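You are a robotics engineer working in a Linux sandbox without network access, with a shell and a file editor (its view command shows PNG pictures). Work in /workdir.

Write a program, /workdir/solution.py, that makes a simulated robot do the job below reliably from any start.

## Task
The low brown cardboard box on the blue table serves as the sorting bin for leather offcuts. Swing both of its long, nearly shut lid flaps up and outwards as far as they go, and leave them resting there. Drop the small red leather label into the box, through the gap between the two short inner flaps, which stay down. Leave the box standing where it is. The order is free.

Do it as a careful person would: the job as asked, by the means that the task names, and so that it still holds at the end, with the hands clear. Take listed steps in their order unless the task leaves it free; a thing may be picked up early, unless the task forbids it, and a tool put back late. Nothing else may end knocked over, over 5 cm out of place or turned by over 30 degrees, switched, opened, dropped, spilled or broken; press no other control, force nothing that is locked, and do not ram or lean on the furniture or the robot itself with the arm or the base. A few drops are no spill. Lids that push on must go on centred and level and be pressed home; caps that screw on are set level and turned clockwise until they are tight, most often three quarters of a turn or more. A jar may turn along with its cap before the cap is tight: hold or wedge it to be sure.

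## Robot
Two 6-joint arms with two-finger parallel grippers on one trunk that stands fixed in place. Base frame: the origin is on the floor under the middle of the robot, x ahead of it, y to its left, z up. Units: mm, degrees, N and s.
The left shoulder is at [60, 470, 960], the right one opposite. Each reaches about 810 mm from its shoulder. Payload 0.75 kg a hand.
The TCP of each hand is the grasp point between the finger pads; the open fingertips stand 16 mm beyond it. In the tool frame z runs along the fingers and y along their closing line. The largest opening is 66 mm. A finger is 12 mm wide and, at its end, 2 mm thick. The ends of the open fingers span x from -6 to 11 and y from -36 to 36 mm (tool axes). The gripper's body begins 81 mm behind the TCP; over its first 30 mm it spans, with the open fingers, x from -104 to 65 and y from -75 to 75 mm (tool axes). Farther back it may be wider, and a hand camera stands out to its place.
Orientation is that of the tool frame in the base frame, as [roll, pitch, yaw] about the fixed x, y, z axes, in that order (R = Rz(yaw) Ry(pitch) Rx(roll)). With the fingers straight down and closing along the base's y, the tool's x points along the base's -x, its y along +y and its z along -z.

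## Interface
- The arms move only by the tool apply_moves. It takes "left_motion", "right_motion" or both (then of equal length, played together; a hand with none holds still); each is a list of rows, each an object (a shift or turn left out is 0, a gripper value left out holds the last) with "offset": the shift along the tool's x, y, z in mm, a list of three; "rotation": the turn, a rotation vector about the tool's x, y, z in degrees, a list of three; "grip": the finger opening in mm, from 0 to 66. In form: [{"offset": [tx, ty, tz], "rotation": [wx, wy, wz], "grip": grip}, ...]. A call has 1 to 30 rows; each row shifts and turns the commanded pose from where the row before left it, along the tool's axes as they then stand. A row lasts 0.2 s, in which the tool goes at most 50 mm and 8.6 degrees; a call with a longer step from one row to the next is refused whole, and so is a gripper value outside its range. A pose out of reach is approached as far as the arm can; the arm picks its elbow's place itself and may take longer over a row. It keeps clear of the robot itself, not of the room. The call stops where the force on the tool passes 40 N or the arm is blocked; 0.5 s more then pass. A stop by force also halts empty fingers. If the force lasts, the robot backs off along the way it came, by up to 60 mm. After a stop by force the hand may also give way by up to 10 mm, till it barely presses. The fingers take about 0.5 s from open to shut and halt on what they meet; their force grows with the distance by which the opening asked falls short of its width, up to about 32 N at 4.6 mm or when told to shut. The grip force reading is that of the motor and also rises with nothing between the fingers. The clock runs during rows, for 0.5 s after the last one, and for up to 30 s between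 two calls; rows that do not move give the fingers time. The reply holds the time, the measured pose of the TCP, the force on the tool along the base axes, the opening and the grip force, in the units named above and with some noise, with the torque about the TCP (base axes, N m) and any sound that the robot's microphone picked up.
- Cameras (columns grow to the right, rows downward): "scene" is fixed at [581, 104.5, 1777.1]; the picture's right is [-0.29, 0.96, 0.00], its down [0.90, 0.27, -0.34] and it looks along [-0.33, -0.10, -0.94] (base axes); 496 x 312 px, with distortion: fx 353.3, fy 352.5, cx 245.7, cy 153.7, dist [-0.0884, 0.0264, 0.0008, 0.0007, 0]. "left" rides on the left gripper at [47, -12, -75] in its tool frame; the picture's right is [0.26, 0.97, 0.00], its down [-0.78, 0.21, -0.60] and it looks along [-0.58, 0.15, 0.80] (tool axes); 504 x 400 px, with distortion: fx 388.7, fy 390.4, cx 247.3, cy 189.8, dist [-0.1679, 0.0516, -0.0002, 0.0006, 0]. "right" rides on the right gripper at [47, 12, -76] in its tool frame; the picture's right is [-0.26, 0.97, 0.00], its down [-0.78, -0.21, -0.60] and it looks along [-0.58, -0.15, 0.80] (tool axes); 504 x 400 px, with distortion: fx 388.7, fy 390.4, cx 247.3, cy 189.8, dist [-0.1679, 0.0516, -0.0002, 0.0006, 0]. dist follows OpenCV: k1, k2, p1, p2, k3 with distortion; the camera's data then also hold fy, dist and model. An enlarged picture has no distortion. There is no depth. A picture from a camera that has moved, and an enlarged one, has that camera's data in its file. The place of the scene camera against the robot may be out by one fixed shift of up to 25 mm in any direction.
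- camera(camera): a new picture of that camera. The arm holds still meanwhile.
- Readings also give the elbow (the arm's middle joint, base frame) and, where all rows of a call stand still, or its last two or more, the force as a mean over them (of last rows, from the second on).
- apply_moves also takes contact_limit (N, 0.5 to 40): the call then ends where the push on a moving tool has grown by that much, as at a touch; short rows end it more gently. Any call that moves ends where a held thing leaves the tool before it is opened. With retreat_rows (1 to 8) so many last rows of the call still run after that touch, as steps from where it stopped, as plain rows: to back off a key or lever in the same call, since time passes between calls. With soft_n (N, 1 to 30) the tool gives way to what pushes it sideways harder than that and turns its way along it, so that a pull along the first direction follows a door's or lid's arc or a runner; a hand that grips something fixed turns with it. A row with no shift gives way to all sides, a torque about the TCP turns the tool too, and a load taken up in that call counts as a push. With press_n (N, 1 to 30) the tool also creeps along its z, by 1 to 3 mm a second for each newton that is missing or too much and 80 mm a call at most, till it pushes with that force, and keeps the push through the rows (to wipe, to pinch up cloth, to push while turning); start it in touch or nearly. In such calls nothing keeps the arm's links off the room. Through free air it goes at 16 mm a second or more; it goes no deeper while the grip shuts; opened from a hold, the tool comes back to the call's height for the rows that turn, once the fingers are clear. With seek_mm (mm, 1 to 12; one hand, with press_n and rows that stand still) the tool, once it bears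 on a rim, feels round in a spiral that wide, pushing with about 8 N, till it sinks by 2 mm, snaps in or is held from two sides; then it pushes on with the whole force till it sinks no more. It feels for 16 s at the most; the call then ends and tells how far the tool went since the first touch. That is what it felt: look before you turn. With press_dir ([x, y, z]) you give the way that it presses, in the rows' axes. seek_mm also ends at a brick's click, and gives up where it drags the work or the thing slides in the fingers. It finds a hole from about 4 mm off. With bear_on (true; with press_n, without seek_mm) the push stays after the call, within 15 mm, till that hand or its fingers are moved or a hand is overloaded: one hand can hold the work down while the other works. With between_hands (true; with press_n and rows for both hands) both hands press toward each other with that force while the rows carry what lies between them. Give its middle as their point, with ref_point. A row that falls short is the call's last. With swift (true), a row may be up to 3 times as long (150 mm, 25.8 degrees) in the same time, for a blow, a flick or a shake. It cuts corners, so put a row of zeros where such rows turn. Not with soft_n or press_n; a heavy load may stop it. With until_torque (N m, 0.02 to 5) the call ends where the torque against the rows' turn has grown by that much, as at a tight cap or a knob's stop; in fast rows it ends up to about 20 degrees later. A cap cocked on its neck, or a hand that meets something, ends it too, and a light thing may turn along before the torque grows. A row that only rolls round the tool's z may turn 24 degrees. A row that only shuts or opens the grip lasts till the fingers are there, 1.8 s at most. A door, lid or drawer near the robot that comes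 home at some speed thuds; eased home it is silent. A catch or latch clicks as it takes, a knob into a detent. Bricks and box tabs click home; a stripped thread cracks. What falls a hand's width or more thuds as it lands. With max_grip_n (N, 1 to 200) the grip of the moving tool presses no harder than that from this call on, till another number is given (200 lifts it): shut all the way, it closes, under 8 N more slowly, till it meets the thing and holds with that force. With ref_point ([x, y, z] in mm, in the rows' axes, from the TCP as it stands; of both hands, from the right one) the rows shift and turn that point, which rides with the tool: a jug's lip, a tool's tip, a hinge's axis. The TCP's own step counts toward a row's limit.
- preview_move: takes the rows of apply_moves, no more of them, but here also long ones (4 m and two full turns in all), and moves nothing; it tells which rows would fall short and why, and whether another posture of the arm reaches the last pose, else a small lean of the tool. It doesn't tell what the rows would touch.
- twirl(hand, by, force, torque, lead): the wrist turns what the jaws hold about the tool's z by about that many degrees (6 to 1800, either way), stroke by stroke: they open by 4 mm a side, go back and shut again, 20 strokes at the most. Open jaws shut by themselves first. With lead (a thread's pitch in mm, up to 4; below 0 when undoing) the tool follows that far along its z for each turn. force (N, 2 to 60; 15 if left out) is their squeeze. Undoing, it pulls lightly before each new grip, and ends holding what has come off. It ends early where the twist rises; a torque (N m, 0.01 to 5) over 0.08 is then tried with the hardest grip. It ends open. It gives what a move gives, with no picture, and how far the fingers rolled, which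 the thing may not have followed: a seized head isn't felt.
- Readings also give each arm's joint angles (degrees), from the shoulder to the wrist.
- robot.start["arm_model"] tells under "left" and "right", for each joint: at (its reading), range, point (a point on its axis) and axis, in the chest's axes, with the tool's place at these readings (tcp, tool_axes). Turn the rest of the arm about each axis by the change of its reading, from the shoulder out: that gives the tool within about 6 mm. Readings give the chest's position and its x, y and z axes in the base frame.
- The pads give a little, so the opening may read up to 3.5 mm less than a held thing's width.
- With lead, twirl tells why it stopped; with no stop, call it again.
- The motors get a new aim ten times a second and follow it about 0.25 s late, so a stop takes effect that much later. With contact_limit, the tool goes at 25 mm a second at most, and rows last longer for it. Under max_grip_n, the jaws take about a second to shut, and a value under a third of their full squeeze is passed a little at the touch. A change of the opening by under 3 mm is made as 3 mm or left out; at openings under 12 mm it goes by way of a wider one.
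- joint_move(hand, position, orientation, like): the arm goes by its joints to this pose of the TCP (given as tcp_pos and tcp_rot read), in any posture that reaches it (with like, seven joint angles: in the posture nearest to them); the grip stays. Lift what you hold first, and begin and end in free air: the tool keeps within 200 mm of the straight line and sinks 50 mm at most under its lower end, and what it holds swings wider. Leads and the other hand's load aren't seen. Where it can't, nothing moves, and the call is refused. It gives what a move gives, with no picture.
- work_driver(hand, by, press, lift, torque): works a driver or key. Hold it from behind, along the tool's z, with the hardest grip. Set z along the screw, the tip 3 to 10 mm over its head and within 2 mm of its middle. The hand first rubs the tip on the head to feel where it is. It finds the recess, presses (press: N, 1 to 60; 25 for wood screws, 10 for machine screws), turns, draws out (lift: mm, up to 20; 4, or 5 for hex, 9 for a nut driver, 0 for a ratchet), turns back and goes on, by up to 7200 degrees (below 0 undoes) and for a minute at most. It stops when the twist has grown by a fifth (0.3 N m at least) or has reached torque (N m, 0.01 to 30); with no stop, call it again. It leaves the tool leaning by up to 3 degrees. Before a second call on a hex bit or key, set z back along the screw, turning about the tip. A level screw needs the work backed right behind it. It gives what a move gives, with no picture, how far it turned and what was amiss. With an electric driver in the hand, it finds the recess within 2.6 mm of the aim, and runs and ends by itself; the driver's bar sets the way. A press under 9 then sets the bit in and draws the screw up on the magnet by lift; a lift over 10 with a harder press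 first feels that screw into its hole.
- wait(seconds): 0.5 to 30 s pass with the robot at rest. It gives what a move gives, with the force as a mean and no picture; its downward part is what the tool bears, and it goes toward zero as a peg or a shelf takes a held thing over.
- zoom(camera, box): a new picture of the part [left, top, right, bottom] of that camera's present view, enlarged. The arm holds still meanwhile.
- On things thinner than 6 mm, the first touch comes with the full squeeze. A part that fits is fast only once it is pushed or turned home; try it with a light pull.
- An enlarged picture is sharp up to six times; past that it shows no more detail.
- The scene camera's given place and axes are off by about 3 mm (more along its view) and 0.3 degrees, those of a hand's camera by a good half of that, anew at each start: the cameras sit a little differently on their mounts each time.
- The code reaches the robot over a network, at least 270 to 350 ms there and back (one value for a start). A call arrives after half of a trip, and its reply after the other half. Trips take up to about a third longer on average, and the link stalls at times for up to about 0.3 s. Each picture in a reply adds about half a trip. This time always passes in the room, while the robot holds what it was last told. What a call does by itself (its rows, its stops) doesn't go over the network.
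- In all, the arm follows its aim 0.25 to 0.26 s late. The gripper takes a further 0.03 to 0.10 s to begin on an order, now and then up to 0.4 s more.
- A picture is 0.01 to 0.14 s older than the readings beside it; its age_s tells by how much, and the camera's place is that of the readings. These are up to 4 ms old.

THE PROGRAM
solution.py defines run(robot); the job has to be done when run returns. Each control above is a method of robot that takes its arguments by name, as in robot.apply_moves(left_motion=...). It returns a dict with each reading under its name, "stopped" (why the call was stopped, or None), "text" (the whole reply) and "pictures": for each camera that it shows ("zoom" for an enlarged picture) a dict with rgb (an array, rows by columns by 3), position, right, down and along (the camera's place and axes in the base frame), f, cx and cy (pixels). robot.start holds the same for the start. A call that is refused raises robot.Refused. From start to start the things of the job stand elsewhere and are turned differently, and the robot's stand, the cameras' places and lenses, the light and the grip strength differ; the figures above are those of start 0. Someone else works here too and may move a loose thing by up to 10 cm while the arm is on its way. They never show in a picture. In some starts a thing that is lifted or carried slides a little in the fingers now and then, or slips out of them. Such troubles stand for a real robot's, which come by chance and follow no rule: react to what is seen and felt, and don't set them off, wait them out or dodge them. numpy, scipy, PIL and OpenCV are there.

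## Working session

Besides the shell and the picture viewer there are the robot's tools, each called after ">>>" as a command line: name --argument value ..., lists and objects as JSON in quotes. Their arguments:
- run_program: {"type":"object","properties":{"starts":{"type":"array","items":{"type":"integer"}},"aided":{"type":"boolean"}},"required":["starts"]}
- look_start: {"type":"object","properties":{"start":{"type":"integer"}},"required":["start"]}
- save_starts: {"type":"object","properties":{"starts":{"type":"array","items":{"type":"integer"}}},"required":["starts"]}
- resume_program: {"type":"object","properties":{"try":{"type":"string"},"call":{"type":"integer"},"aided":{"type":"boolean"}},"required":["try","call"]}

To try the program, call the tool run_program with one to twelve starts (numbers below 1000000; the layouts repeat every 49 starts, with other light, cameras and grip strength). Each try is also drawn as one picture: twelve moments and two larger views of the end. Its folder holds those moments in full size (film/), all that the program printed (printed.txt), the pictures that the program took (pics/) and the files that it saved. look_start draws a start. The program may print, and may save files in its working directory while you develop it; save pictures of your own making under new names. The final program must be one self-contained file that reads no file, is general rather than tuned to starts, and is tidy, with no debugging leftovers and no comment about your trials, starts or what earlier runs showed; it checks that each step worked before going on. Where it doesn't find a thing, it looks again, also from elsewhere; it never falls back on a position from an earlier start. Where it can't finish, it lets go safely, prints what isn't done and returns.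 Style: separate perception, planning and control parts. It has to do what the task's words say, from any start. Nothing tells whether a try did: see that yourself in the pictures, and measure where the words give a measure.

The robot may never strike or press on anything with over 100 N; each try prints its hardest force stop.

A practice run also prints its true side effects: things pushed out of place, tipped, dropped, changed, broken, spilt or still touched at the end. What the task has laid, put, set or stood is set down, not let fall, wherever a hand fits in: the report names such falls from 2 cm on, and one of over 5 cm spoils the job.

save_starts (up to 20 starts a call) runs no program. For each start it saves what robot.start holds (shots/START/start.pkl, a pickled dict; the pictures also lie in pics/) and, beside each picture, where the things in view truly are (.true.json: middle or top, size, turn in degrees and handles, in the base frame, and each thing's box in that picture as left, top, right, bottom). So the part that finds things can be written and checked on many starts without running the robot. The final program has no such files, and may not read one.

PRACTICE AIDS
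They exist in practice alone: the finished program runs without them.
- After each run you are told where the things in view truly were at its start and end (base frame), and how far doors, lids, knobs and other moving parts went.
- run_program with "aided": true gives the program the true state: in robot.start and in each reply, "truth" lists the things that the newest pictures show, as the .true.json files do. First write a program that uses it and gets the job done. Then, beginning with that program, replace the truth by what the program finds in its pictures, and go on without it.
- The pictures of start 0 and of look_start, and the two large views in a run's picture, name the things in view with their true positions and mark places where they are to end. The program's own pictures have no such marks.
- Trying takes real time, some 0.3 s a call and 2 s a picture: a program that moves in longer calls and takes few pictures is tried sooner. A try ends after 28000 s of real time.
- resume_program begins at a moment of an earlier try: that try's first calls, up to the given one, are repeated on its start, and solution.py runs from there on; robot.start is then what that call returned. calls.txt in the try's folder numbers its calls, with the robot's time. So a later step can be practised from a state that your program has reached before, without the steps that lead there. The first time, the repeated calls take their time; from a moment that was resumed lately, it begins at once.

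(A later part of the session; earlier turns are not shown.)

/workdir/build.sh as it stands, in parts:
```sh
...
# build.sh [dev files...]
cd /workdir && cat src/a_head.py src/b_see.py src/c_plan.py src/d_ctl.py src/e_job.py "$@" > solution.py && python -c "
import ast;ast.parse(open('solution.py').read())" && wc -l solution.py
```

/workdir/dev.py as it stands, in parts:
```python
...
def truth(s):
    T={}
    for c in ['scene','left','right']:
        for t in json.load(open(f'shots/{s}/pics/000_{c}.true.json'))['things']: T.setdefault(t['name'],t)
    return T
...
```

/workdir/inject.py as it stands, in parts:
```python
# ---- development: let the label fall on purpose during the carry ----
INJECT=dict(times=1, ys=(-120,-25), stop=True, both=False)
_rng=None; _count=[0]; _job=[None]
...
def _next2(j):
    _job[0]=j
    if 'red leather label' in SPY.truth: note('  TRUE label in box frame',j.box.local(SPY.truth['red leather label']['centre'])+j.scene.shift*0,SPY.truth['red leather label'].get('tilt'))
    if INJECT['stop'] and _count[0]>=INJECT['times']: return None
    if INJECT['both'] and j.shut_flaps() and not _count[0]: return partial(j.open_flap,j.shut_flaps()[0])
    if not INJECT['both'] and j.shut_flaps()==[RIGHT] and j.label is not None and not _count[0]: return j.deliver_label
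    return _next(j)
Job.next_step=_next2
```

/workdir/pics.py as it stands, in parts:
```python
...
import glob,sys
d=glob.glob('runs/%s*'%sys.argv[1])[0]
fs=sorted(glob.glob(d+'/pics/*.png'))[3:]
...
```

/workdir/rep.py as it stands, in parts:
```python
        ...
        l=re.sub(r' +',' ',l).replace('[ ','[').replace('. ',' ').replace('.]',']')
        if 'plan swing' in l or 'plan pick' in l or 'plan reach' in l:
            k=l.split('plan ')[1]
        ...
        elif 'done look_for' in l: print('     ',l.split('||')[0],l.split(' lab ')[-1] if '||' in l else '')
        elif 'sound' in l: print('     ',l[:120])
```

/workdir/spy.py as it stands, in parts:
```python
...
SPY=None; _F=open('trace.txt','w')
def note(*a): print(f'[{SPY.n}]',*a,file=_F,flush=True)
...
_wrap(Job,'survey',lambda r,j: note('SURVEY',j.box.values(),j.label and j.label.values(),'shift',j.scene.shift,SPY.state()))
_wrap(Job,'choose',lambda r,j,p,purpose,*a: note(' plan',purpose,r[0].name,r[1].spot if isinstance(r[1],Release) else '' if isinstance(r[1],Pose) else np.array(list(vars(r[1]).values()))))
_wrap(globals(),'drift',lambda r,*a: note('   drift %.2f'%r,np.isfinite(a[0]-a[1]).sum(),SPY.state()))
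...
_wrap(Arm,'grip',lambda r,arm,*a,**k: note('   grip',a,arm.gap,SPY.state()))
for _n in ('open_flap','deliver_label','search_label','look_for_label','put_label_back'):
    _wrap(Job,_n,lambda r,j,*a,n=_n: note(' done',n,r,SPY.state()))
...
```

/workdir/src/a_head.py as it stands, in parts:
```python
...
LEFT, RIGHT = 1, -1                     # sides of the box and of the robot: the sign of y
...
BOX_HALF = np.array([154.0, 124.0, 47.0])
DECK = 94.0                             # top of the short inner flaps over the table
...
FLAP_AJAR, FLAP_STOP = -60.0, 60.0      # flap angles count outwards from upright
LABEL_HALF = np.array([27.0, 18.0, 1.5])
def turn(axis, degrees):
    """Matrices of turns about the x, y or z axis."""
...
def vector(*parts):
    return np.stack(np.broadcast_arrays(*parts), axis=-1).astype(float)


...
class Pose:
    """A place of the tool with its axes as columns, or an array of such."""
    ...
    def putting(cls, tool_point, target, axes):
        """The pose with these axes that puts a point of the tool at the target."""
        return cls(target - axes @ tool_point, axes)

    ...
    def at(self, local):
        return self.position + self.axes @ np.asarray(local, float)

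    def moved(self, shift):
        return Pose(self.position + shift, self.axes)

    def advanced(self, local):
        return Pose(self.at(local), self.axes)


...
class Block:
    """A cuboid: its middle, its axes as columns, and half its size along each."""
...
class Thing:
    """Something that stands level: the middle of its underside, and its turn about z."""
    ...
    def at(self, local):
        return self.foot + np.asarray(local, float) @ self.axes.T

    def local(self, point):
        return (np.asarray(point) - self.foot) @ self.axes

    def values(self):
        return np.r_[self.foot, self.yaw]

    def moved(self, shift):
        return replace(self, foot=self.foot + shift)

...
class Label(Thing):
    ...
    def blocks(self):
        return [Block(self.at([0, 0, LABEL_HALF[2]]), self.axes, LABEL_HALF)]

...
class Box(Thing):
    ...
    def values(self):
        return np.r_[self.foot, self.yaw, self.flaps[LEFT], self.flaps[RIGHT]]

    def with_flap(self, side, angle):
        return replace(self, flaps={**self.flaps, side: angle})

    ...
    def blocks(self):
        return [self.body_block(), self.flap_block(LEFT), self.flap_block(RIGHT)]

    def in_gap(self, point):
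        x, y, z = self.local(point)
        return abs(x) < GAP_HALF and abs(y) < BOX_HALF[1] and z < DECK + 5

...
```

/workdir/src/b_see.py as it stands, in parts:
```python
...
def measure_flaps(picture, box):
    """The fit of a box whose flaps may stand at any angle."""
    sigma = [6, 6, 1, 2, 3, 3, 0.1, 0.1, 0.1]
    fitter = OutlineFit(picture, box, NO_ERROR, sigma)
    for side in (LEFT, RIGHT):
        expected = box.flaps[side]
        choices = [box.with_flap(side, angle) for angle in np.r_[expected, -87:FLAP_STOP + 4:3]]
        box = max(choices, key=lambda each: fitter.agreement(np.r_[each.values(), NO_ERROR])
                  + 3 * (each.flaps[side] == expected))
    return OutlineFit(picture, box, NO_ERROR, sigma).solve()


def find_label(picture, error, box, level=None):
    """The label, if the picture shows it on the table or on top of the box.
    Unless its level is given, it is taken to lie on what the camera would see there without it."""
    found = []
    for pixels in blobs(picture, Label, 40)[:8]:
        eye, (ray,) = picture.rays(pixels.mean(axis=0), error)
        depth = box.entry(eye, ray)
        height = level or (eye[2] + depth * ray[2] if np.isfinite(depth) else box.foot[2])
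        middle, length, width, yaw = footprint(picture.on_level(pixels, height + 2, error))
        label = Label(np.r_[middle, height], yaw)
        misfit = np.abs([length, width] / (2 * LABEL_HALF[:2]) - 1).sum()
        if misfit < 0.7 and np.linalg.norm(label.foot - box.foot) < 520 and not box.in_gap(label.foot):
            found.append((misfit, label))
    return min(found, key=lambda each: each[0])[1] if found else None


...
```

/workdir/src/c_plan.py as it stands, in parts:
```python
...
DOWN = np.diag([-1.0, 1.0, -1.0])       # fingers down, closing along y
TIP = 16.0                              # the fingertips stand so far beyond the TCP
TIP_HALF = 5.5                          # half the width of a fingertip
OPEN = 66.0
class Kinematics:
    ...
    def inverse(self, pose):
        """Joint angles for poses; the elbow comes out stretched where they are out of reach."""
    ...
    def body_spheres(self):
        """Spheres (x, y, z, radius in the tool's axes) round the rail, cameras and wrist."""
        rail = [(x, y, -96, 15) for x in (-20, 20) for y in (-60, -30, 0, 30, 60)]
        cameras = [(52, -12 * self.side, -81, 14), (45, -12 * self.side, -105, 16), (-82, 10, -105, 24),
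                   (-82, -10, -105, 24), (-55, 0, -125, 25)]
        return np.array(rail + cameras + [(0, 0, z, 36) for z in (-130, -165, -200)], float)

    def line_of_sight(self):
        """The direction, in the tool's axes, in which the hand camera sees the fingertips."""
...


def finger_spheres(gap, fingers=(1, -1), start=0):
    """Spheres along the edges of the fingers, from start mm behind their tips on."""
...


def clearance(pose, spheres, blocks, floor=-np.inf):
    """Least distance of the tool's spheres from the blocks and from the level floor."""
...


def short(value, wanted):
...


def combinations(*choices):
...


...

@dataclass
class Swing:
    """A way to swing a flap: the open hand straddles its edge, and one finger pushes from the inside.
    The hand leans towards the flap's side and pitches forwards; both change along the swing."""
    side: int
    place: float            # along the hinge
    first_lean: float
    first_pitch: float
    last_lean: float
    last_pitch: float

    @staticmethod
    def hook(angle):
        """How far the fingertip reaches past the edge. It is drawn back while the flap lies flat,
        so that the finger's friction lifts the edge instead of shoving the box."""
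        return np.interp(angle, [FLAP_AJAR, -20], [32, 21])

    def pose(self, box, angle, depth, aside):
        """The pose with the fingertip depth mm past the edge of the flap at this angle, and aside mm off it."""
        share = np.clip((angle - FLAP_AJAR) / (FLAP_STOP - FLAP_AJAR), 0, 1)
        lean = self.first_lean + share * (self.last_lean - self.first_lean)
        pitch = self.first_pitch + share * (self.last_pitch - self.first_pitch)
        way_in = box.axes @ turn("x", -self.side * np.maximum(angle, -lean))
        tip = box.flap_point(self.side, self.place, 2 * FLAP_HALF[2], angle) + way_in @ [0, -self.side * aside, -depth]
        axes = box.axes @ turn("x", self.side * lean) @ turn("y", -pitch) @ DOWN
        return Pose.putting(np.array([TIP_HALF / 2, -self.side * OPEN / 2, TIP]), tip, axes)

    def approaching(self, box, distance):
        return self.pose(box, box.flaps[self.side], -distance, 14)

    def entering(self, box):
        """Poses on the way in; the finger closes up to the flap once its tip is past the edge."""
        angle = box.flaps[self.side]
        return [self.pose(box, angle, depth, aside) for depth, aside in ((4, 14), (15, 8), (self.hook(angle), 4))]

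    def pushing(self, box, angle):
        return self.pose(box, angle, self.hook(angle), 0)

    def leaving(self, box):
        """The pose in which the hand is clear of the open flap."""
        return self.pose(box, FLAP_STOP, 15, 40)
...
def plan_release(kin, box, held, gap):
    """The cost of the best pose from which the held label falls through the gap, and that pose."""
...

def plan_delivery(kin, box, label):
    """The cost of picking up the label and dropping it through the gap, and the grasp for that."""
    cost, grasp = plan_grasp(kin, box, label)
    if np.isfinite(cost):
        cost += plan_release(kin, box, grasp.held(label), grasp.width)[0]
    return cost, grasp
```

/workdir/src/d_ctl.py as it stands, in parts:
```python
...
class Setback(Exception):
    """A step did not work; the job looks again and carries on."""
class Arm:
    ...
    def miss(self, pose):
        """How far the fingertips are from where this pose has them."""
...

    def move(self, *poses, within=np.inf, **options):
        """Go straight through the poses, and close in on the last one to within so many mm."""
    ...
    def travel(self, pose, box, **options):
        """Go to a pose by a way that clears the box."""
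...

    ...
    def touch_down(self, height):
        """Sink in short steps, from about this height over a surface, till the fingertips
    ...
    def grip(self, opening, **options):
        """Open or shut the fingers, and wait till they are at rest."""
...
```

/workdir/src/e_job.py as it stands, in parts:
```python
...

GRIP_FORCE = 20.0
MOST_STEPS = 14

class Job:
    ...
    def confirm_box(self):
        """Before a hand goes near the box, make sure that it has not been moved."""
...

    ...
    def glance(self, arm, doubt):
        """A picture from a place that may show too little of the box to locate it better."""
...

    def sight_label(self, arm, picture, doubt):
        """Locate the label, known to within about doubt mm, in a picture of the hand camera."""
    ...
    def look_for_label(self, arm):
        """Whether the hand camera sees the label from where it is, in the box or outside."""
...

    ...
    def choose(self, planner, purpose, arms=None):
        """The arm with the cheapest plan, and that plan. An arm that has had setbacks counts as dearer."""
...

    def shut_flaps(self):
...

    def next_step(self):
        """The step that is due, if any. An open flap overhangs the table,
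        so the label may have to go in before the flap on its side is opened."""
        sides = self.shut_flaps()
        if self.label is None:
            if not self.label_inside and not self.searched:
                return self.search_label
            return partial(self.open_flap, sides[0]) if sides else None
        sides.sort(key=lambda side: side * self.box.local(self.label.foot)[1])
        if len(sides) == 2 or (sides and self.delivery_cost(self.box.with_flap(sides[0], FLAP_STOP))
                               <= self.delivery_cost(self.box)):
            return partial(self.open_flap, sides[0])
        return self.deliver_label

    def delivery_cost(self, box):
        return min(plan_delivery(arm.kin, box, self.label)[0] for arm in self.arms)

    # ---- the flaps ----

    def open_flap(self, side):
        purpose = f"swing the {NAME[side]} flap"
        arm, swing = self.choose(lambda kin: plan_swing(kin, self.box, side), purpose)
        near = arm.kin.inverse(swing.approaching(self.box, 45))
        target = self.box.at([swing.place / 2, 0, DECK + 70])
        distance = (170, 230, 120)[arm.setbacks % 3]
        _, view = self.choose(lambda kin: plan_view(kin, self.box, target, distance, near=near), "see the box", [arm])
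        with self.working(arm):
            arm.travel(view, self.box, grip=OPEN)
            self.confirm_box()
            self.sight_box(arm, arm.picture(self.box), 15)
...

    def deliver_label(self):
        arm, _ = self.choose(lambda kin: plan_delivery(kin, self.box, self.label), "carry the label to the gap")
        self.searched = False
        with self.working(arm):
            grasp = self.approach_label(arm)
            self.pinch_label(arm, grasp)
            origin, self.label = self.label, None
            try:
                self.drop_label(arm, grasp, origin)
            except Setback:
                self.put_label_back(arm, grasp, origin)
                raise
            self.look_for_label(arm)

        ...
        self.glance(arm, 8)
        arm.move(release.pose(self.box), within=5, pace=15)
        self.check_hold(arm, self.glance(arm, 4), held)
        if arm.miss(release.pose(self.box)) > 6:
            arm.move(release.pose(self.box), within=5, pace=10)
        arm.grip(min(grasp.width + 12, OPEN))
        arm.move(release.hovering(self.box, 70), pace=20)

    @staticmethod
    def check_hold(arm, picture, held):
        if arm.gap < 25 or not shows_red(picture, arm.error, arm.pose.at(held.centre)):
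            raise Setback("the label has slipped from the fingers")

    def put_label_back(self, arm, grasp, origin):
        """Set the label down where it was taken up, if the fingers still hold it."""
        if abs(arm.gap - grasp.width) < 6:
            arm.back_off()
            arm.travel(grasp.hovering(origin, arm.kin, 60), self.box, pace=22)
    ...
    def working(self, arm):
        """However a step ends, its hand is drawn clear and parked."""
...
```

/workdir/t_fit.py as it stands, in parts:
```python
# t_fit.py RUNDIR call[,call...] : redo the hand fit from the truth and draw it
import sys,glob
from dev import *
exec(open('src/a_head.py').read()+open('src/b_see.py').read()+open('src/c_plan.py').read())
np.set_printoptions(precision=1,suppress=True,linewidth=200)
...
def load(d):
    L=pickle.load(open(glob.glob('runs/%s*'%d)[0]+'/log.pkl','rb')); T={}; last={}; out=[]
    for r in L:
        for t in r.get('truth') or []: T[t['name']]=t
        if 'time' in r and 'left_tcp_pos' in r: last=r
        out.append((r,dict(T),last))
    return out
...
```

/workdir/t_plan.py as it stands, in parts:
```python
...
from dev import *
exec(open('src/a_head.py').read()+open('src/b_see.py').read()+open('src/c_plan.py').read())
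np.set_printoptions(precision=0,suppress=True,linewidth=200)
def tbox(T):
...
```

>>> run_program --starts '[28,10,15]' --aided true

```text
start 28: the program ran to its end; ended at 78 s after 59 calls; force stops 0; side effects: none; picture: runs/017_start28/film.png
truly, at the start (base frame, mm): cardboard box front flap middle [470.0, -121.0, 947.0], turned to -60.3 degrees (shut -90.0, open 60.0); cardboard box back flap middle [470.0, 18.0, 947.0], turned to -60.3 degrees (shut -90.0, open 60.0); red leather label middle [463.0, -357.0, 821.0], turned -69.0 degrees; cardboard box middle [470.0, -51.0, 866.0], turned 0.0 degrees; cardboard box left flap middle [379.0, -51.0, 912.0], turned to -90.0 degrees (shut -90.0, open 60.0); cardboard box right flap middle [561.0, -51.0, 912.0], turned to -90.0 degrees (shut -90.0, open 60.0)
truly, at the end (base frame, mm): cardboard box front flap middle [470.0, -121.0, 947.0], turned to -60.3 degrees (shut -90.0, open 60.0); cardboard box back flap middle [470.0, 18.0, 947.0], turned to -60.3 degrees (shut -90.0, open 60.0); red leather label middle [535.0, -389.0, 821.0], turned -66.0 degrees; cardboard box middle [470.0, -51.0, 866.0], turned 0.0 degrees; eraser middle [640.0, 439.0, 826.0], turned -55.0 degrees; red pattern weight middle [627.0, 695.0, 847.0], turned -90.0 degrees
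truly, parts that move: cardboard box front flap turns from -90 (shut) to 60 (open) degrees: -60.3 at the start, -60.3 to -60.3 on the way, -60.3 at the end; cardboard box back flap turns from -90 (shut) to 60 (open) degrees: -60.3 at the start, -60.3 to -60.3 on the way, -60.3 at the end; cardboard box left flap turns from -90 (shut) to 60 (open) degrees: -90 at the start, -90 to -90 on the way, -90 at the end; cardboard box right flap turns from -90 (shut) to 60 (open) degrees: -90 at the start, -90 to -90 on the way, -90 at the end; shavings box slides from 0 (shut) to 40 (open) mm: 0 at the start, 0 to 0 on the way, 0 at the end; sharpener crank turns from 0 (shut) to 360 (open) degrees: 0 at the start, 0 to 0 on the way, 0 at the end
Setback: the label is not where it was.
Setback: the right arm stopped early: stopped in row 2 (right hand): the held thing left the tool; the commanded pose is now the measured one.
Not done: the left flap is not fully open; the right flap is not fully open; the label has not been seen in the box.

start 10: the program ran to its end; ended at 61 s after 53 calls; force stops 0; side effects: none; picture: runs/017_start10/film.png
truly, at the start (base frame, mm): cardboard box front flap middle [468.0, -68.0, 947.0], turned to -60.3 degrees (shut -90.0, open 60.0); cardboard box back flap middle [468.0, 70.0, 947.0], turned to -60.3 degrees (shut -90.0, open 60.0); red leather label middle [453.0, -285.0, 821.0], turned 72.0 degrees; cardboard box middle [468.0, 1.0, 866.0], turned 0.0 degrees; cardboard box left flap middle [377.0, 1.0, 912.0], turned to -90.0 degrees (shut -90.0, open 60.0); cardboard box right flap middle [559.0, 1.0, 912.0], turned to -90.0 degrees (shut -90.0, open 60.0)
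truly, at the end (base frame, mm): cardboard box front flap middle [468.0, -68.0, 947.0], turned to -60.3 degrees (shut -90.0, open 60.0); cardboard box back flap middle [468.0, 70.0, 947.0], turned to -60.3 degrees (shut -90.0, open 60.0); red leather label middle [453.0, -282.0, 821.0], turned 73.0 degrees; cardboard box middle [468.0, 1.0, 866.0], turned 0.0 degrees; eraser middle [640.0, 476.0, 826.0], turned -55.0 degrees
truly, parts that move: cardboard box front flap turns from -90 (shut) to 60 (open) degrees: -60.3 at the start, -60.3 to -60.3 on the way, -60.3 at the end; cardboard box back flap turns from -90 (shut) to 60 (open) degrees: -60.3 at the start, -60.3 to -60.3 on the way, -60.3 at the end; cardboard box left flap turns from -90 (shut) to 60 (open) degrees: -90 at the start, -90 to -90 on the way, -90 at the end; cardboard box right flap turns from -90 (shut) to 60 (open) degrees: -90 at the start, -90 to -90 on the way, -90 at the end; sharpener crank turns from 0 (shut) to 360 (open) degrees: 0 at the start, 0 to 0 on the way, 0 at the end; shavings box slides from 0 (shut) to 40 (open) mm: 0 at the start, 0 to 0 on the way, 0 at the end
Setback: the right arm stopped early: stopped in row 2 (right hand): the held thing left the tool; the commanded pose is now the measured one.
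Not done: the left flap is not fully open; the right flap is not fully open; the label has not been seen in the box.

start 15: the program ran to its end; ended at 69 s after 61 calls; force stops 0; side effects: none; picture: runs/017_start15/film.png
truly, at the start (base frame, mm): cardboard box front flap middle [470.0, -213.0, 947.0], turned to -60.3 degrees (shut -90.0, open 60.0); cardboard box back flap middle [470.0, -74.0, 947.0], turned to -60.3 degrees (shut -90.0, open 60.0); red leather label middle [455.0, -424.0, 821.0], turned 108.0 degrees; cardboard box middle [470.0, -143.0, 866.0], turned 0.0 degrees; cardboard box left flap middle [379.0, -143.0, 912.0], turned to -90.0 degrees (shut -90.0, open 60.0); cardboard box right flap middle [561.0, -143.0, 912.0], turned to -90.0 degrees (shut -90.0, open 60.0)
truly, at the end (base frame, mm): cardboard box front flap middle [470.0, -213.0, 947.0], turned to -60.3 degrees (shut -90.0, open 60.0); cardboard box back flap middle [470.0, -74.0, 947.0], turned to -60.3 degrees (shut -90.0, open 60.0); red leather label middle [481.0, -433.0, 821.0], turned 177.0 degrees; cardboard box middle [470.0, -143.0, 866.0], turned 0.0 degrees; red pattern weight middle [627.0, 645.0, 847.0], turned -90.0 degrees; pattern sheet middle [366.0, 814.0, 820.0], its own corners [[343.0, 1043.0, 820.0], [216.0, 642.0, 816.0], [382.0, 588.0, 820.0], [523.0, 984.0, 820.0]], 100% lying open; cardboard box left flap middle [379.0, -143.0, 912.0], turned to -90.0 degrees (shut -90.0, open 60.0)
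truly, parts that move: cardboard box front flap turns from -90 (shut) to 60 (open) degrees: -60.3 at the start, -60.3 to -60.3 on the way, -60.3 at the end; cardboard box back flap turns from -90 (shut) to 60 (open) degrees: -60.3 at the start, -60.3 to -60.3 on the way, -60.3 at the end; cardboard box left flap turns from -90 (shut) to 60 (open) degrees: -90 at the start, -90 to -90 on the way, -90 at the end; cardboard box right flap turns from -90 (shut) to 60 (open) degrees: -90 at the start, -90 to -90 on the way, -90 at the end; shavings box slides from 0 (shut) to 40 (open) mm: 0 at the start, 0 to 0 on the way, 0 at the end; sharpener crank turns from 0 (shut) to 360 (open) degrees: 0 at the start, 0 to 0 on the way, 0 at the end
Setback: the right arm stopped early: stopped in row 3 (right hand): the held thing left the tool; the commanded pose is now the measured one.
Not done: the left flap is not fully open; the right flap is not fully open; the label has not been seen in the box.
```

```bash
cd /workdir && for d in runs/017*; do echo == $d; grep -E " Z |!! (move|travel|deliver)|grip \(" $d/trace.txt | cut -c1-150; done
```

```text
== runs/017_start10
[23]    grip (0,) 35.0 || box [468.   1. 866.] 0.0 t0 L -60.3 R -60.3 lab [ 453. -285.  822.] 72.0 t0
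[25] Z start None px 246.3 173.2 n 83756 gap 35.0  [ 453. -285.  822.] 72.0 t0 [ 454.1 -283.4  836. ]
[27] Z 4 34.2 px 246.2 173.0 n 83859 gap 35.0  [ 453. -285.  824.] 71.0 t1 [ 453.9 -283.8  838.9]
[29] Z 8 35.8 px 246.2 172.9 n 83833 gap 35.0  [ 452. -285.  826.] 71.0 t1 [ 453.4 -283.8  840.3]
[31] Z 14 37.4 px 246.2 172.8 n 83763 gap 35.0  [ 454. -284.  833.] 72.0 t1 [ 454.6 -282.5  847.2]
[33] Z 20 39.0 px 246.2 172.8 n 83689 gap 35.0  [ 454. -283.  842.] 72.0 t0 [ 455.3 -281.7  855.9]
[35] Z 30 40.7 px 246.2 172.8 n 83601 gap 35.0  [ 451. -284.  850.] 72.0 t0 [ 452.2 -282.8  863.8]
[37] Z 40 42.3 px 246.2 172.8 n 83513 gap 35.0  [ 450. -284.  861.] 72.0 t0 [ 451.5 -283.   874.7]
[39] Z 55 44.1 px 246.2 172.9 n 83509 gap 35.0  [ 453. -283.  876.] 72.0 t0 [ 453.6 -282.1  890.7]
[41] Z 70 45.9 px 246.2 173.0 n 83490 gap 35.0  [ 453. -283.  892.] 72.0 t0 [ 454.5 -282.   906.5]
[43] Z 85 47.6 px 246.2 173.0 n 83482 gap 35.0  [ 453. -283.  906.] 72.0 t0 [ 454.  -282.5  920.2]
[45] Z 100 49.4 px 246.2 173.0 n 83482 gap 35.0  [ 452. -283.  920.] 72.0 t0 [ 453.5 -283.1  934.9]
[47] Z 120 51.2 px 246.2 173.0 n 83460 gap 35.0  [ 453. -282.  942.] 72.0 t0 [ 454.  -282.4  955.6]
[49]   !! move the right arm stopped early: stopped in row 2 (right hand): the held thing left the tool; the commanded pose is now the measured one ||
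[51]   !! deliver_label the right arm stopped early: stopped in row 2 (right hand): the held thing left the tool; the commanded pose is now the measur
== runs/017_start15
[23]    grip (0,) 35.2 || box [ 470. -143.  866.] 0.0 t0 L -60.3 R -60.3 lab [ 455. -424.  822.] 108.0 t0
[25] Z start None px 251.3 180.2 n 87012 gap 35.2  [ 455. -424.  822.] 108.0 t0 [ 454.9 -423.4  836.3]
[27] Z 4 32.7 px 251.1 179.9 n 87066 gap 35.2  [ 459. -423.  829.] 109.0 t0 [ 458.4 -422.4  843.2]
[29] Z 8 34.3 px 251.1 179.9 n 87014 gap 35.2  [ 459. -423.  833.] 109.0 t1 [ 459.3 -422.2  848. ]
[31] Z 14 36.0 px 251.1 179.9 n 86948 gap 35.2  [ 458. -423.  839.] 108.0 t0 [ 457.6 -422.2  853.7]
[33] Z 20 37.6 px 251.1 179.9 n 86912 gap 35.2  [ 456. -423.  843.] 108.0 t0 [ 455.5 -422.2  857.3]
[35] Z 30 39.4 px 251.1 179.9 n 86822 gap 35.2  [ 454. -423.  852.] 108.0 t1 [ 454.2 -422.   866.7]
[37] Z 40 41.1 px 251.1 179.9 n 86770 gap 35.2  [ 455. -423.  863.] 109.0 t0 [ 455.  -422.1  878.1]
[39] Z 55 43.0 px 251.1 179.9 n 86710 gap 35.2  [ 457. -423.  879.] 109.0 t0 [ 456.9 -422.   893.1]
[41] Z 70 44.8 px 251.1 179.9 n 86683 gap 35.2  [ 455. -424.  893.] 108.0 t0 [ 454.9 -422.9  907.9]
[43] Z 85 46.5 px 251.1 179.9 n 86663 gap 35.2  [ 457. -425.  908.] 108.0 t1 [ 456.2 -422.9  922. ]
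[45] Z 100 48.5 px 251.1 179.9 n 86644 gap 35.2  [ 457. -425.  923.] 108.0 t1 [ 456.7 -424.   936.6]
[47] Z 120 50.2 px 251.1 179.8 n 86552 gap 35.2  [ 455. -426.  943.] 108.0 t1 [ 455.2 -423.9  957.4]
[49] Z 140 52.0 px 251.0 179.7 n 86498 gap 35.2  [ 456. -426.  964.] 108.0 t1 [ 454.8 -424.   977.8]
[51] Z 160 53.8 px 251.0 179.7 n 86502 gap 35.2  [ 456. -426.  984.] 108.0 t1 [ 455.2 -424.   998. ]
[53] Z 180 55.7 px 250.3 172.7 n 82421 gap 35.2  [ 457. -425. 1003.] 107.0 t2 [ 456.4 -423.7 1019.1]
[55] Z 200 57.6 px 250.3 172.7 n 82423 gap 35.2  [ 456. -425. 1022.] 107.0 t2 [ 455.2 -423.9 1038. ]
[57]   !! move the right arm stopped early: stopped in row 3 (right hand): the held thing left the tool; the commanded pose is now the measured one ||
[59]   !! deliver_label the right arm stopped early: stopped in row 3 (right hand): the held thing left the tool; the commanded pose is now the measur
== runs/017_start28
[18]   !! deliver_label the label is not where it was || box [470. -51. 866.] 0.0 t0 L -60.3 R -60.3 lab [ 534. -393.  821.] -68.0 t0
[37]    grip (0,) 35.0 || box [470. -51. 866.] 0.0 t0 L -60.3 R -60.3 lab [ 535. -393.  822.] -68.0 t0
[39] Z start None px 260.8 172.8 n 86939 gap 35.0  [ 535. -393.  822.] -68.0 t0 [ 534.4 -393.6  837.3]
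[41] Z 4 57.0 px 260.7 172.6 n 86907 gap 35.0  [ 537. -390.  827.] -68.0 t0 [ 536.9 -390.5  842.7]
[43] Z 8 58.7 px 260.7 172.6 n 86860 gap 35.0  [ 537. -390.  829.] -68.0 t0 [ 536.7 -390.3  844.6]
[45] Z 14 60.3 px 260.6 172.5 n 86854 gap 35.0  [ 537. -390.  836.] -68.0 t0 [ 536.9 -390.2  851.2]
[47] Z 20 61.9 px 260.6 172.5 n 86768 gap 35.0  [ 536. -390.  844.] -68.0 t0 [ 535.6 -390.2  858.6]
[49] Z 30 63.5 px 260.6 172.5 n 86692 gap 35.0  [ 536. -390.  854.] -68.0 t0 [ 535.9 -390.5  869.2]
[51] Z 40 65.2 px 260.6 172.5 n 86592 gap 35.0  [ 536. -390.  864.] -68.0 t0 [ 535.4 -390.   879.4]
[53] Z 55 67.0 px 260.6 172.5 n 86558 gap 35.0  [ 536. -390.  878.] -68.0 t1 [ 535.3 -390.4  893.5]
[55]   !! move the right arm stopped early: stopped in row 2 (right hand): the held thing left the tool; the commanded pose is now the measured one ||
[57]   !! deliver_label the right arm stopped early: stopped in row 2 (right hand): the held thing left the tool; the commanded pose is now the measur
```

```bash
cd /workdir && python - <<'EOF'
p='src/c_plan.py'; s=open(p).read()
a=s.index('@dataclass\nclass Grasp'); b=s.index('@dataclass\nclass Release')
s=s[:a]+'''@dataclass
class Touch:
    """A way to bring the fingertips down at the label: the hand's turn against it, and its lean."""
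    heading: float
    lean: float

    def axes(self, label):
        return turn("z", label.yaw + self.heading) @ turn("y", -self.lean) @ DOWN

    def hovering(self, label, kin, height):
        """A pose on the way down to the label, with the label in the hand camera's view."""
        return self.pose(label).advanced(-max(height - 12, 0) * kin.line_of_sight()).moved([0, 0, min(height, 12)])

    def cost(self, kin, box, label):
        poses = {height: self.hovering(label, kin, height) for height in (0, 12, 45, 80, 120)}
        margin = np.min([kin.margin(kin.inverse(pose)) for pose in poses.values()], axis=0)
        room = np.inf
        for height, pose in poses.items():
            fingers = finger_spheres(np.max(self.opening) if height < 60 else OPEN, start=20)
            room = np.minimum(room, np.minimum(clearance(pose, kin.body_spheres(), box.blocks(), label.foot[2]),
                                               clearance(pose, fingers, box.blocks()) + 8))
        cost = short(margin, 20) ** 2 / 10 + short(room, 25) ** 2 / 5 + np.abs(self.lean)
        return np.where((margin < 3) | (room < 6), np.inf, cost)


@dataclass
class Grasp(Touch):
    """The fingers pinch two opposite edges of the label."""

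    @property
    def width(self):
        return 2 * np.where(self.heading % 180 == 0, LABEL_HALF[1], LABEL_HALF[0])

    @property
    def opening(self):
        return np.minimum(self.width + 18, OPEN)

    def pose(self, label):
        """The pose with the lowest part of the fingertips on the ground beside the label."""
        axes, a = self.axes(label), np.radians(self.lean)
        ahead = np.clip(self.lean / 25, -1, 1) * (TIP_HALF - 1.5)
        middle = label.foot + vector(0, 0, TIP_HALF * np.abs(np.sin(a)) - ahead * np.sin(a))
        return Pose(middle - (axes @ vector(ahead, 0, TIP)[..., None])[..., 0], axes)

    def held(self, label):
        """The label as a block in the tool's frame."""
        pose, block = self.pose(label), label.blocks()[0]
        return Block((block.centre - pose.position) @ pose.axes, pose.axes.T @ block.axes, block.half)


@dataclass
class Drag(Touch):
    """The shut fingertips press on the label's middle and slide it along."""
    roll: float
    shift: np.ndarray
    opening = 0.0

    def pose(self, label):
        axes = self.axes(label) @ turn("z", self.roll)
        height = 2 * LABEL_HALF[2] + np.abs(axes[..., 2, :2]) @ [TIP_HALF, 2]
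        return Pose.putting(np.array([0, 0, TIP]), label.foot + vector(0, 0, height), axes)


def plan_drag(kin, box, label):
    """The cost of sliding the label to a better place, and the best way to do that.
    From the top of the box it goes to the gap, on the table to the free ground beside the box."""
    x, y, z = box.local(label.foot)
    if z > DECK / 2:
        way = [-x, 0, 0]
    else:
        beside = abs(y) > BOX_HALF[1] + 35 or abs(x) < BOX_HALF[0]
        way = [beside * (np.clip(x, -70, 40) - x), np.copysign(np.clip(abs(y), 255, 310), y) - y, 0]
    if np.linalg.norm(way) < 20:
        return np.inf, None
    shift = box.axes @ way * min(1, 130 / np.linalg.norm(way))
    options = combinations(np.arange(0, 360, 15), (0, 10, 20, 30, 37, 44, 51), np.arange(0, 360, 30))
    cost = np.max([Drag(*options, shift).cost(kin, box, label.moved(share * shift)) for share in (0, 0.5, 1)], axis=0)
    best = np.argmin(cost)
    return cost[best], Drag(*options[:, best], shift)


'''+s[b:]
a=s.index('def plan_delivery')
s=s[:a]+'''def plan_delivery(kin, box, label):
    """The cost of picking up the label and dropping it through the gap, and the best grasp for that."""
    plans, leans = [(np.inf, None)], np.arange(-50, 51, 5)
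    for heading in (0, 90, 180, 270):
        costs = Grasp(heading, leans).cost(kin, box, label) + 12 * (heading % 180 != 0)
        if costs.min() < plans[0][0]:
            grasp = Grasp(heading, leans[np.argmin(costs)])
            plans.append((costs.min() + plan_release(kin, box, grasp.held(label), grasp.width)[0], grasp))
            plans.sort(key=lambda plan: plan[0])
    return plans[0]

'''
open(p,'w').write(s)
EOF
cat > t_map.py <<'EOF'
from t_plan import *
import sys
f=lambda c: '  -' if not np.isfinite(c) else '%3.0f'%c
for n in map(int,sys.argv[1].split(',')):
    T=truth(n); b0=tbox(T).with_flap(LEFT,60); print('layout',n,b0.foot,b0.yaw)
    for name,b in (('ajar',b0),('open',b0.with_flap(RIGHT,60))):
        for x,w in ([(0,20),(0,33),(0,50),(-130,33),(130,33),(200,100),(200,215),(-220,0),(190,-50)] if name=='ajar' else [(0,30),(0,50),(0,70),(0,90),(0,120)]):
            out='  %s x%4d w%4d deliver'%(name,x,w)
            for yaw in range(0,180,30 if len(sys.argv)<3 else 15):
                l=Label(b.at([x,-124-w,0]),b.yaw+yaw); out+=' '+f(min(plan_delivery(K[a],b,l)[0] for a in (RIGHT,)))
            t=time.time(); c,d=plan_drag(K[RIGHT],b,l); print(out,'| drag',f(c),d and np.array([d.lean,d.roll]),'%.1fs'%(time.time()-t))
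EOF
python t_map.py 1,8,35,9
```

```text
layout 1 [470.  17. 820.] 0.0
  ajar x   0 w  20 deliver  79 142 118  61 113 145 | drag  30 [30.  0.] 0.3s
  ajar x   0 w  33 deliver  76  91  66  57  66  92 | drag  27 [20. 60.] 0.3s
  ajar x   0 w  50 deliver  71  71  50  54  54  68 | drag  20 [ 20. 180.] 0.3s
  ajar x-130 w  33 deliver  76  91  69  57  66  89 | drag  23 [20. 30.] 0.3s
  ajar x 130 w  33 deliver  87   -  66  69   -  91 | drag  30 [30.  0.] 0.3s
  ajar x 200 w 100 deliver  62  57  68  79  76  86 | drag  31 [30. 30.] 0.3s
  ajar x 200 w 215 deliver  46  46  55  67  67  54 | drag  20 [20.  0.] 0.3s
  ajar x-220 w   0 deliver  41  43  51  61  62  39 | drag  10 [ 10. 180.] 0.3s
  ajar x 190 w -50 deliver   -   -   -   -   -   - | drag   - [0. 0.] 0.3s
  open x   0 w  30 deliver   -   -   -   -   -   - | drag   - [0. 0.] 0.3s
  open x   0 w  50 deliver   -   -   -   -   -   - | drag   - [0. 0.] 0.3s
  open x   0 w  70 deliver   -   -   -   -   -   - | drag  81 [51. 90.] 0.3s
  open x   0 w  90 deliver 126   - 115 114   - 126 | drag  56 [ 44. 210.] 0.3s
  open x   0 w 120 deliver  65  75  55  54  64  66 | drag   - None 0.0s
layout 8 [557. 100. 820.] 0.0
  ajar x   0 w  20 deliver   -   -   -   -   -   - | drag  32 [30.  0.] 0.3s
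  ajar x   0 w  33 deliver   -   -   -   -   -   - | drag  30 [30.  0.] 0.3s
  ajar x   0 w  50 deliver   -   -   -   -   -   - | drag  21 [20.  0.] 0.3s
  ajar x-130 w  33 deliver   -   -   -   -   -   - | drag  23 [20. 30.] 0.3s
  ajar x 130 w  33 deliver   -   -   -   -   -   - | drag  75 [51. 30.] 0.3s
  ajar x 200 w 100 deliver   -   -   -   -   -   - | drag   - [0. 0.] 0.3s
  ajar x 200 w 215 deliver   -   -   -   -   -   - | drag  63 [51. 30.] 0.3s
  ajar x-220 w   0 deliver   -   -   -   -   -   - | drag  10 [ 10. 180.] 0.3s
  ajar x 190 w -50 deliver   -   -   -   -   -   - | drag   - [0. 0.] 0.3s
  open x   0 w  30 deliver   -   -   -   -   -   - | drag   - [0. 0.] 0.3s
  open x   0 w  50 deliver   -   -   -   -   -   - | drag   - [0. 0.] 0.3s
  open x   0 w  70 deliver   -   -   -   -   -   - | drag  81 [51. 90.] 0.3s
  open x   0 w  90 deliver 140   - 128 127   - 141 | drag  56 [ 44. 210.] 0.3s
  open x   0 w 120 deliver  80   -  67  67   -  80 | drag   - None 0.0s
layout 35 [520. -14. 820.] 0.0
  ajar x   0 w  20 deliver  76 152 113  63 117 141 | drag  30 [30.  0.] 0.3s
  ajar x   0 w  33 deliver  73  88  66  59  67  88 | drag  27 [20. 60.] 0.4s
  ajar x   0 w  50 deliver  68  68  49  52  52  66 | drag  20 [ 20. 180.] 0.3s
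  ajar x-130 w  33 deliver  73  88  66  59  67  81 | drag  23 [20. 30.] 0.3s
  ajar x 130 w  33 deliver   -   -  69   -   -  90 | drag  34 [30.  0.] 0.3s
  ajar x 200 w 100 deliver  77  73 104  92  87 121 | drag  44 [ 37. 180.] 0.3s
  ajar x 200 w 215 deliver  63  64  88  76  77  74 | drag  31 [30. 30.] 0.3s
  ajar x-220 w   0 deliver  41  42  49  60  60  38 | drag  10 [ 10. 180.] 0.3s
  ajar x 190 w -50 deliver   -   -   -   -   -   - | drag   - [0. 0.] 0.3s
  open x   0 w  30 deliver   -   -   -   -   -   - | drag   - [0. 0.] 0.4s
  open x   0 w  50 deliver   -   -   -   -   -   - | drag   - [0. 0.] 0.4s
  open x   0 w  70 deliver   -   -   -   -   -   - | drag  81 [51. 90.] 0.4s
  open x   0 w  90 deliver 126   - 116 116   - 126 | drag  56 [ 44. 210.] 0.4s
  open x   0 w 120 deliver  65  75  57  57  67  65 | drag   - None 0.0s
layout 9 [520. -19. 820.] 0.0
  ajar x   0 w  20 deliver  74 150 112  62 116 139 | drag  30 [30.  0.] 0.3s
  ajar x   0 w  33 deliver  72  87  64  59  66  87 | drag  27 [20. 60.] 0.3s
  ajar x   0 w  50 deliver  67  67  49  52  52  64 | drag  20 [ 20. 180.] 0.3s
  ajar x-130 w  33 deliver  72  87  65  59  66  80 | drag  23 [20. 30.] 0.3s
  ajar x 130 w  33 deliver   -   -  67   -   -  88 | drag  33 [30.  0.] 0.3s
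  ajar x 200 w 100 deliver  74  70 102  89  85 118 | drag  43 [ 37. 180.] 0.3s
  ajar x 200 w 215 deliver  61  63  86  74  76  71 | drag  31 [30. 30.] 0.3s
  ajar x-220 w   0 deliver  41  42  49  60  57  38 | drag  10 [ 10. 180.] 0.3s
  ajar x 190 w -50 deliver   -   -   -   -   -   - | drag   - [0. 0.] 0.3s
  open x   0 w  30 deliver   -   -   -   -   -   - | drag   - [0. 0.] 0.3s
  open x   0 w  50 deliver   -   -   -   -   -   - | drag   - [0. 0.] 0.3s
  open x   0 w  70 deliver   -   -   -   -   -   - | drag  81 [51. 90.] 0.3s
  open x   0 w  90 deliver 126   - 116 116   - 126 | drag  56 [ 44. 210.] 0.3s
  open x   0 w 120 deliver  65  75  57  57  67  65 | drag   - None 0.0s
```

```bash
cd /workdir && python - <<'EOF'
def sub(p,pairs):
    s=open(p).read()
    for a,b in pairs:
        assert s.count(a)==1,(p,a,s.count(a))
        s=s.replace(a,b)
    open(p,'w').write(s)
def between(p,a,b,new):
    s=open(p).read(); i=s.index(a); j=s.index(b,i); open(p,'w').write(s[:i]+new+s[j:])
sub('src/c_plan.py',[('''        way = [-x, 0, 0]
''','''        way = [-x - np.copysign(12, x), 0, 0]
'''),('np.clip(abs(y), 255, 310)','np.clip(abs(y), 285, 320)'),('''    if np.linalg.norm(way) < 20:
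        return np.inf, None
    shift = box.axes @ way * min(1, 130 / np.linalg.norm(way))
''','''    shift = box.axes @ way * 160 / max(np.linalg.norm(way), 160)
'''),('''    plans, leans = [(np.inf, None)], np.arange(-50, 51, 5)
    for heading in (0, 90, 180, 270):
''','''    plans, leans = [(np.inf, None)], np.arange(-50, 51, 5)
    for heading in () if box.in_gap(label.foot) else (0, 180, 90, 270):
''')])
sub('src/b_see.py',[('''        if misfit < 0.7 and np.linalg.norm(label.foot - box.foot) < 520 and not box.in_gap(label.foot):
''','''        # Only from nearby does a label that bridges the gap look larger than one that lies in the box.
        limit = 0.25 * (eye[2] - height < 300) if box.in_gap(label.foot) else 0.7
        if misfit < limit and np.linalg.norm(label.foot - box.foot) < 520:
'''),('+ 3 * (each.flaps[side] == expected)','+ 15 * (each.flaps[side] == expected)')])
between('src/e_job.py','    def next_step(self):','    # ---- the flaps ----','''    def next_step(self):
        """The step that is due, if any. The flap on the far side from the label comes first."""
        sides = self.shut_flaps()
        if self.label is not None:
            sides.sort(key=lambda side: side * self.box.local(self.label.foot)[1])
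            if len(sides) < 2:
                cost, step = min(self.label_steps(self.label, sides) + [self.drag_step(sides)], key=lambda each: each[0])
                if np.isfinite(cost):
                    return step
        elif not self.label_inside and not self.searched:
            return self.search_label
        return partial(self.open_flap, sides[0]) if sides else None

    def label_steps(self, label, sides):
        """Costs of delivering the label at once, or after opening one of these flaps, with the
        step that comes first. An open flap overhangs the table, which counts against the latter."""
        def cost(box):
            return min(plan_delivery(arm.kin, box, label)[0] for arm in self.arms)
        return [(cost(self.box), self.deliver_label)] + [
            (cost(self.box.with_flap(side, FLAP_STOP)) + 35, partial(self.open_flap, side)) for side in sides]

    def drag_step(self, sides):
        """The cost of dragging the label to a better place and delivering it from there, with that step."""
        cost, drag = min((plan_drag(arm.kin, self.box, self.label) for arm in self.arms), key=lambda plan: plan[0])
        label = self.label.moved(drag.shift)
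        rest = 30 if self.box.in_gap(label.foot) else min(each[0] for each in self.label_steps(label, sides))
        return cost + 25 + min(rest, 100), self.drag_label

''')
between('src/e_job.py','    def deliver_label(self):','    @staticmethod\n    def check_hold','''    def drag_label(self):
        arm, _ = self.choose(lambda kin: plan_drag(kin, self.box, self.label), "drag the label")
        self.searched = False
        with self.working(arm):
            drag = self.approach_label(arm, plan_drag)
            self.touch_label(arm, drag)
            pressed, self.label = arm.pose.moved([0, 0, -4]), self.label.moved(drag.shift)
            arm.move(pressed, pressed.moved(drag.shift), pace=8, free=False)
            arm.move(*[drag.hovering(self.label, arm.kin, height) for height in (12, 120)], pace=15)
            arm.grip(OPEN)
            self.look_for_label(arm)

    def deliver_label(self):
        arm, _ = self.choose(lambda kin: plan_delivery(kin, self.box, self.label), "carry the label to the gap")
        self.searched = False
        with self.working(arm):
            grasp = self.approach_label(arm, plan_delivery)
            self.touch_label(arm, grasp)
            self.pinch_label(arm, grasp)
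            origin, self.label = self.label, None
            try:
                self.drop_label(arm, grasp, origin)
            except Setback:
                self.put_label_back(arm, grasp, origin)
                raise
            self.look_for_label(arm)

    def approach_label(self, arm, planner):
        """Bring the hand over the label, following it if it has been moved, and return the planned touch."""
        for _ in range(4):
            _, touch = self.choose(lambda kin: planner(kin, self.box, self.label), "get at the label", [arm])
            arm.travel(touch.hovering(self.label, arm.kin, 120), self.box, grip=OPEN)
            self.confirm_box()
            picture, expected = arm.picture(self.box), self.label
            self.label = find_label(picture, arm.error, self.box, expected.foot[2])
            if self.label is None:
                raise Setback("the label is not where it was")
            self.label.yaw = expected.yaw + (self.label.yaw - expected.yaw + 90) % 180 - 90
            if np.linalg.norm(self.label.foot - expected.foot) < 25 and abs(self.label.yaw - expected.yaw) < 12:
                self.sight_label(arm, picture, 15)
                return touch
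        raise Setback("the label does not stay in one place")

    def touch_label(self, arm, touch):
        arm.move(touch.hovering(self.label, arm.kin, 45), grip=touch.opening)
        self.sight_label(arm, arm.picture(self.box), 6)
        arm.move(touch.hovering(self.label, arm.kin, 16), pace=15)
        self.sight_label(arm, arm.picture(self.box), 4)
        arm.move(touch.hovering(self.label, arm.kin, 12), within=2.5, pace=10)
        arm.touch_down(arm.pose.position[2] - touch.pose(self.label).position[2])

    @staticmethod
    def pinch_label(arm, grasp):
        arm.grip(0, max_grip_n=GRIP_FORCE)
        if abs(arm.gap - grasp.width) > 6:
            arm.grip(grasp.opening)
            raise Setback("the fingers did not close on the label's edges")

    def drop_label(self, arm, grasp, origin):
        held = grasp.held(origin)
        _, release = self.choose(lambda kin: plan_release(kin, self.box, held, grasp.width), "reach the gap", [arm])
        arm.move(*[grasp.hovering(origin, arm.kin, height) for height in (12, 120)], pace=18)
        self.check_hold(arm, arm.picture(self.box), held)
        arm.travel(release.hovering(self.box, 70), self.box, pace=22)
        self.confirm_box()
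        self.glance(arm, 8)
        arm.move(release.pose(self.box), within=5, pace=15)
        self.check_hold(arm, self.glance(arm, 4), held)
        if arm.miss(release.pose(self.box)) > 6:
            arm.move(release.pose(self.box), within=5, pace=10)
        arm.grip(min(grasp.width + 12, OPEN))
        arm.move(release.hovering(self.box, 70), pace=20)

''')
sub('src/e_job.py',[('GRIP_FORCE = 20.0\nMOST_STEPS = 14','GRIP_FORCE = 10.0\nMOST_STEPS = 30')])
sub('spy.py',[("('open_flap','deliver_label',","('open_flap','drag_label','deliver_label',"),("np.array(list(vars(r[1]).values()))","type(r[1]).__name__+str(np.hstack(list(vars(r[1]).values())))")])
sub('rep.py',[("'plan pick' in l","'plan get at' in l"),("elif 'sound' in l","elif 'INJECT' in l: print('     ',l[:80])\n        elif 'TRUE' in l and 'moved' in l: print('     ',l[:100])\n        elif 'done drag' in l: print('     ',l.split('||')[0],l.split(' lab ')[-1])\n        elif 'sound' in l")])
sub('inject.py',[("times=1, ys=(-120,-25), stop=True","times=5, ys=(-175,-20), stop=False"),
("""note('  TRUE label in box frame',j.box.local(SPY.truth['red leather label']['centre'])+j.scene.shift*0,SPY.truth['red leather label'].get('tilt'))""",
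"""
        t=SPY.truth['red leather label']; b=SPY.truth['cardboard box']; q=Thing(np.r_[b['centre'][:2],820.],b['yaw']).local(t['centre'])
        note('  TRUE moved' if getattr(j,'q',None) is None or np.linalg.norm(q-j.q)>3 else '  TRUE same',q.round(),'yaw',t['yaw']-b['yaw'],'tilt',t.get('tilt'),'seen',j.label is not None and np.linalg.norm(j.label.foot[:2]-t['centre'][:2]).round()); j.q=q"""),
("""    if not INJECT['both'] and j.shut_flaps()==[RIGHT] and j.label is not None and not _count[0]: return j.deliver_label
""","")])
sub('t_fit.py',[("glob.glob('runs/%s*'%d)[0]","sorted(glob.glob('runs/%s*'%d),key=len)[0]")])
sub('pics.py',[("glob.glob('runs/%s*'%sys.argv[1])[0]","sorted(glob.glob('runs/%s*'%sys.argv[1]),key=len)[0]")])
EOF
./build.sh spy.py inject.py
```

```text
1467 solution.py
```

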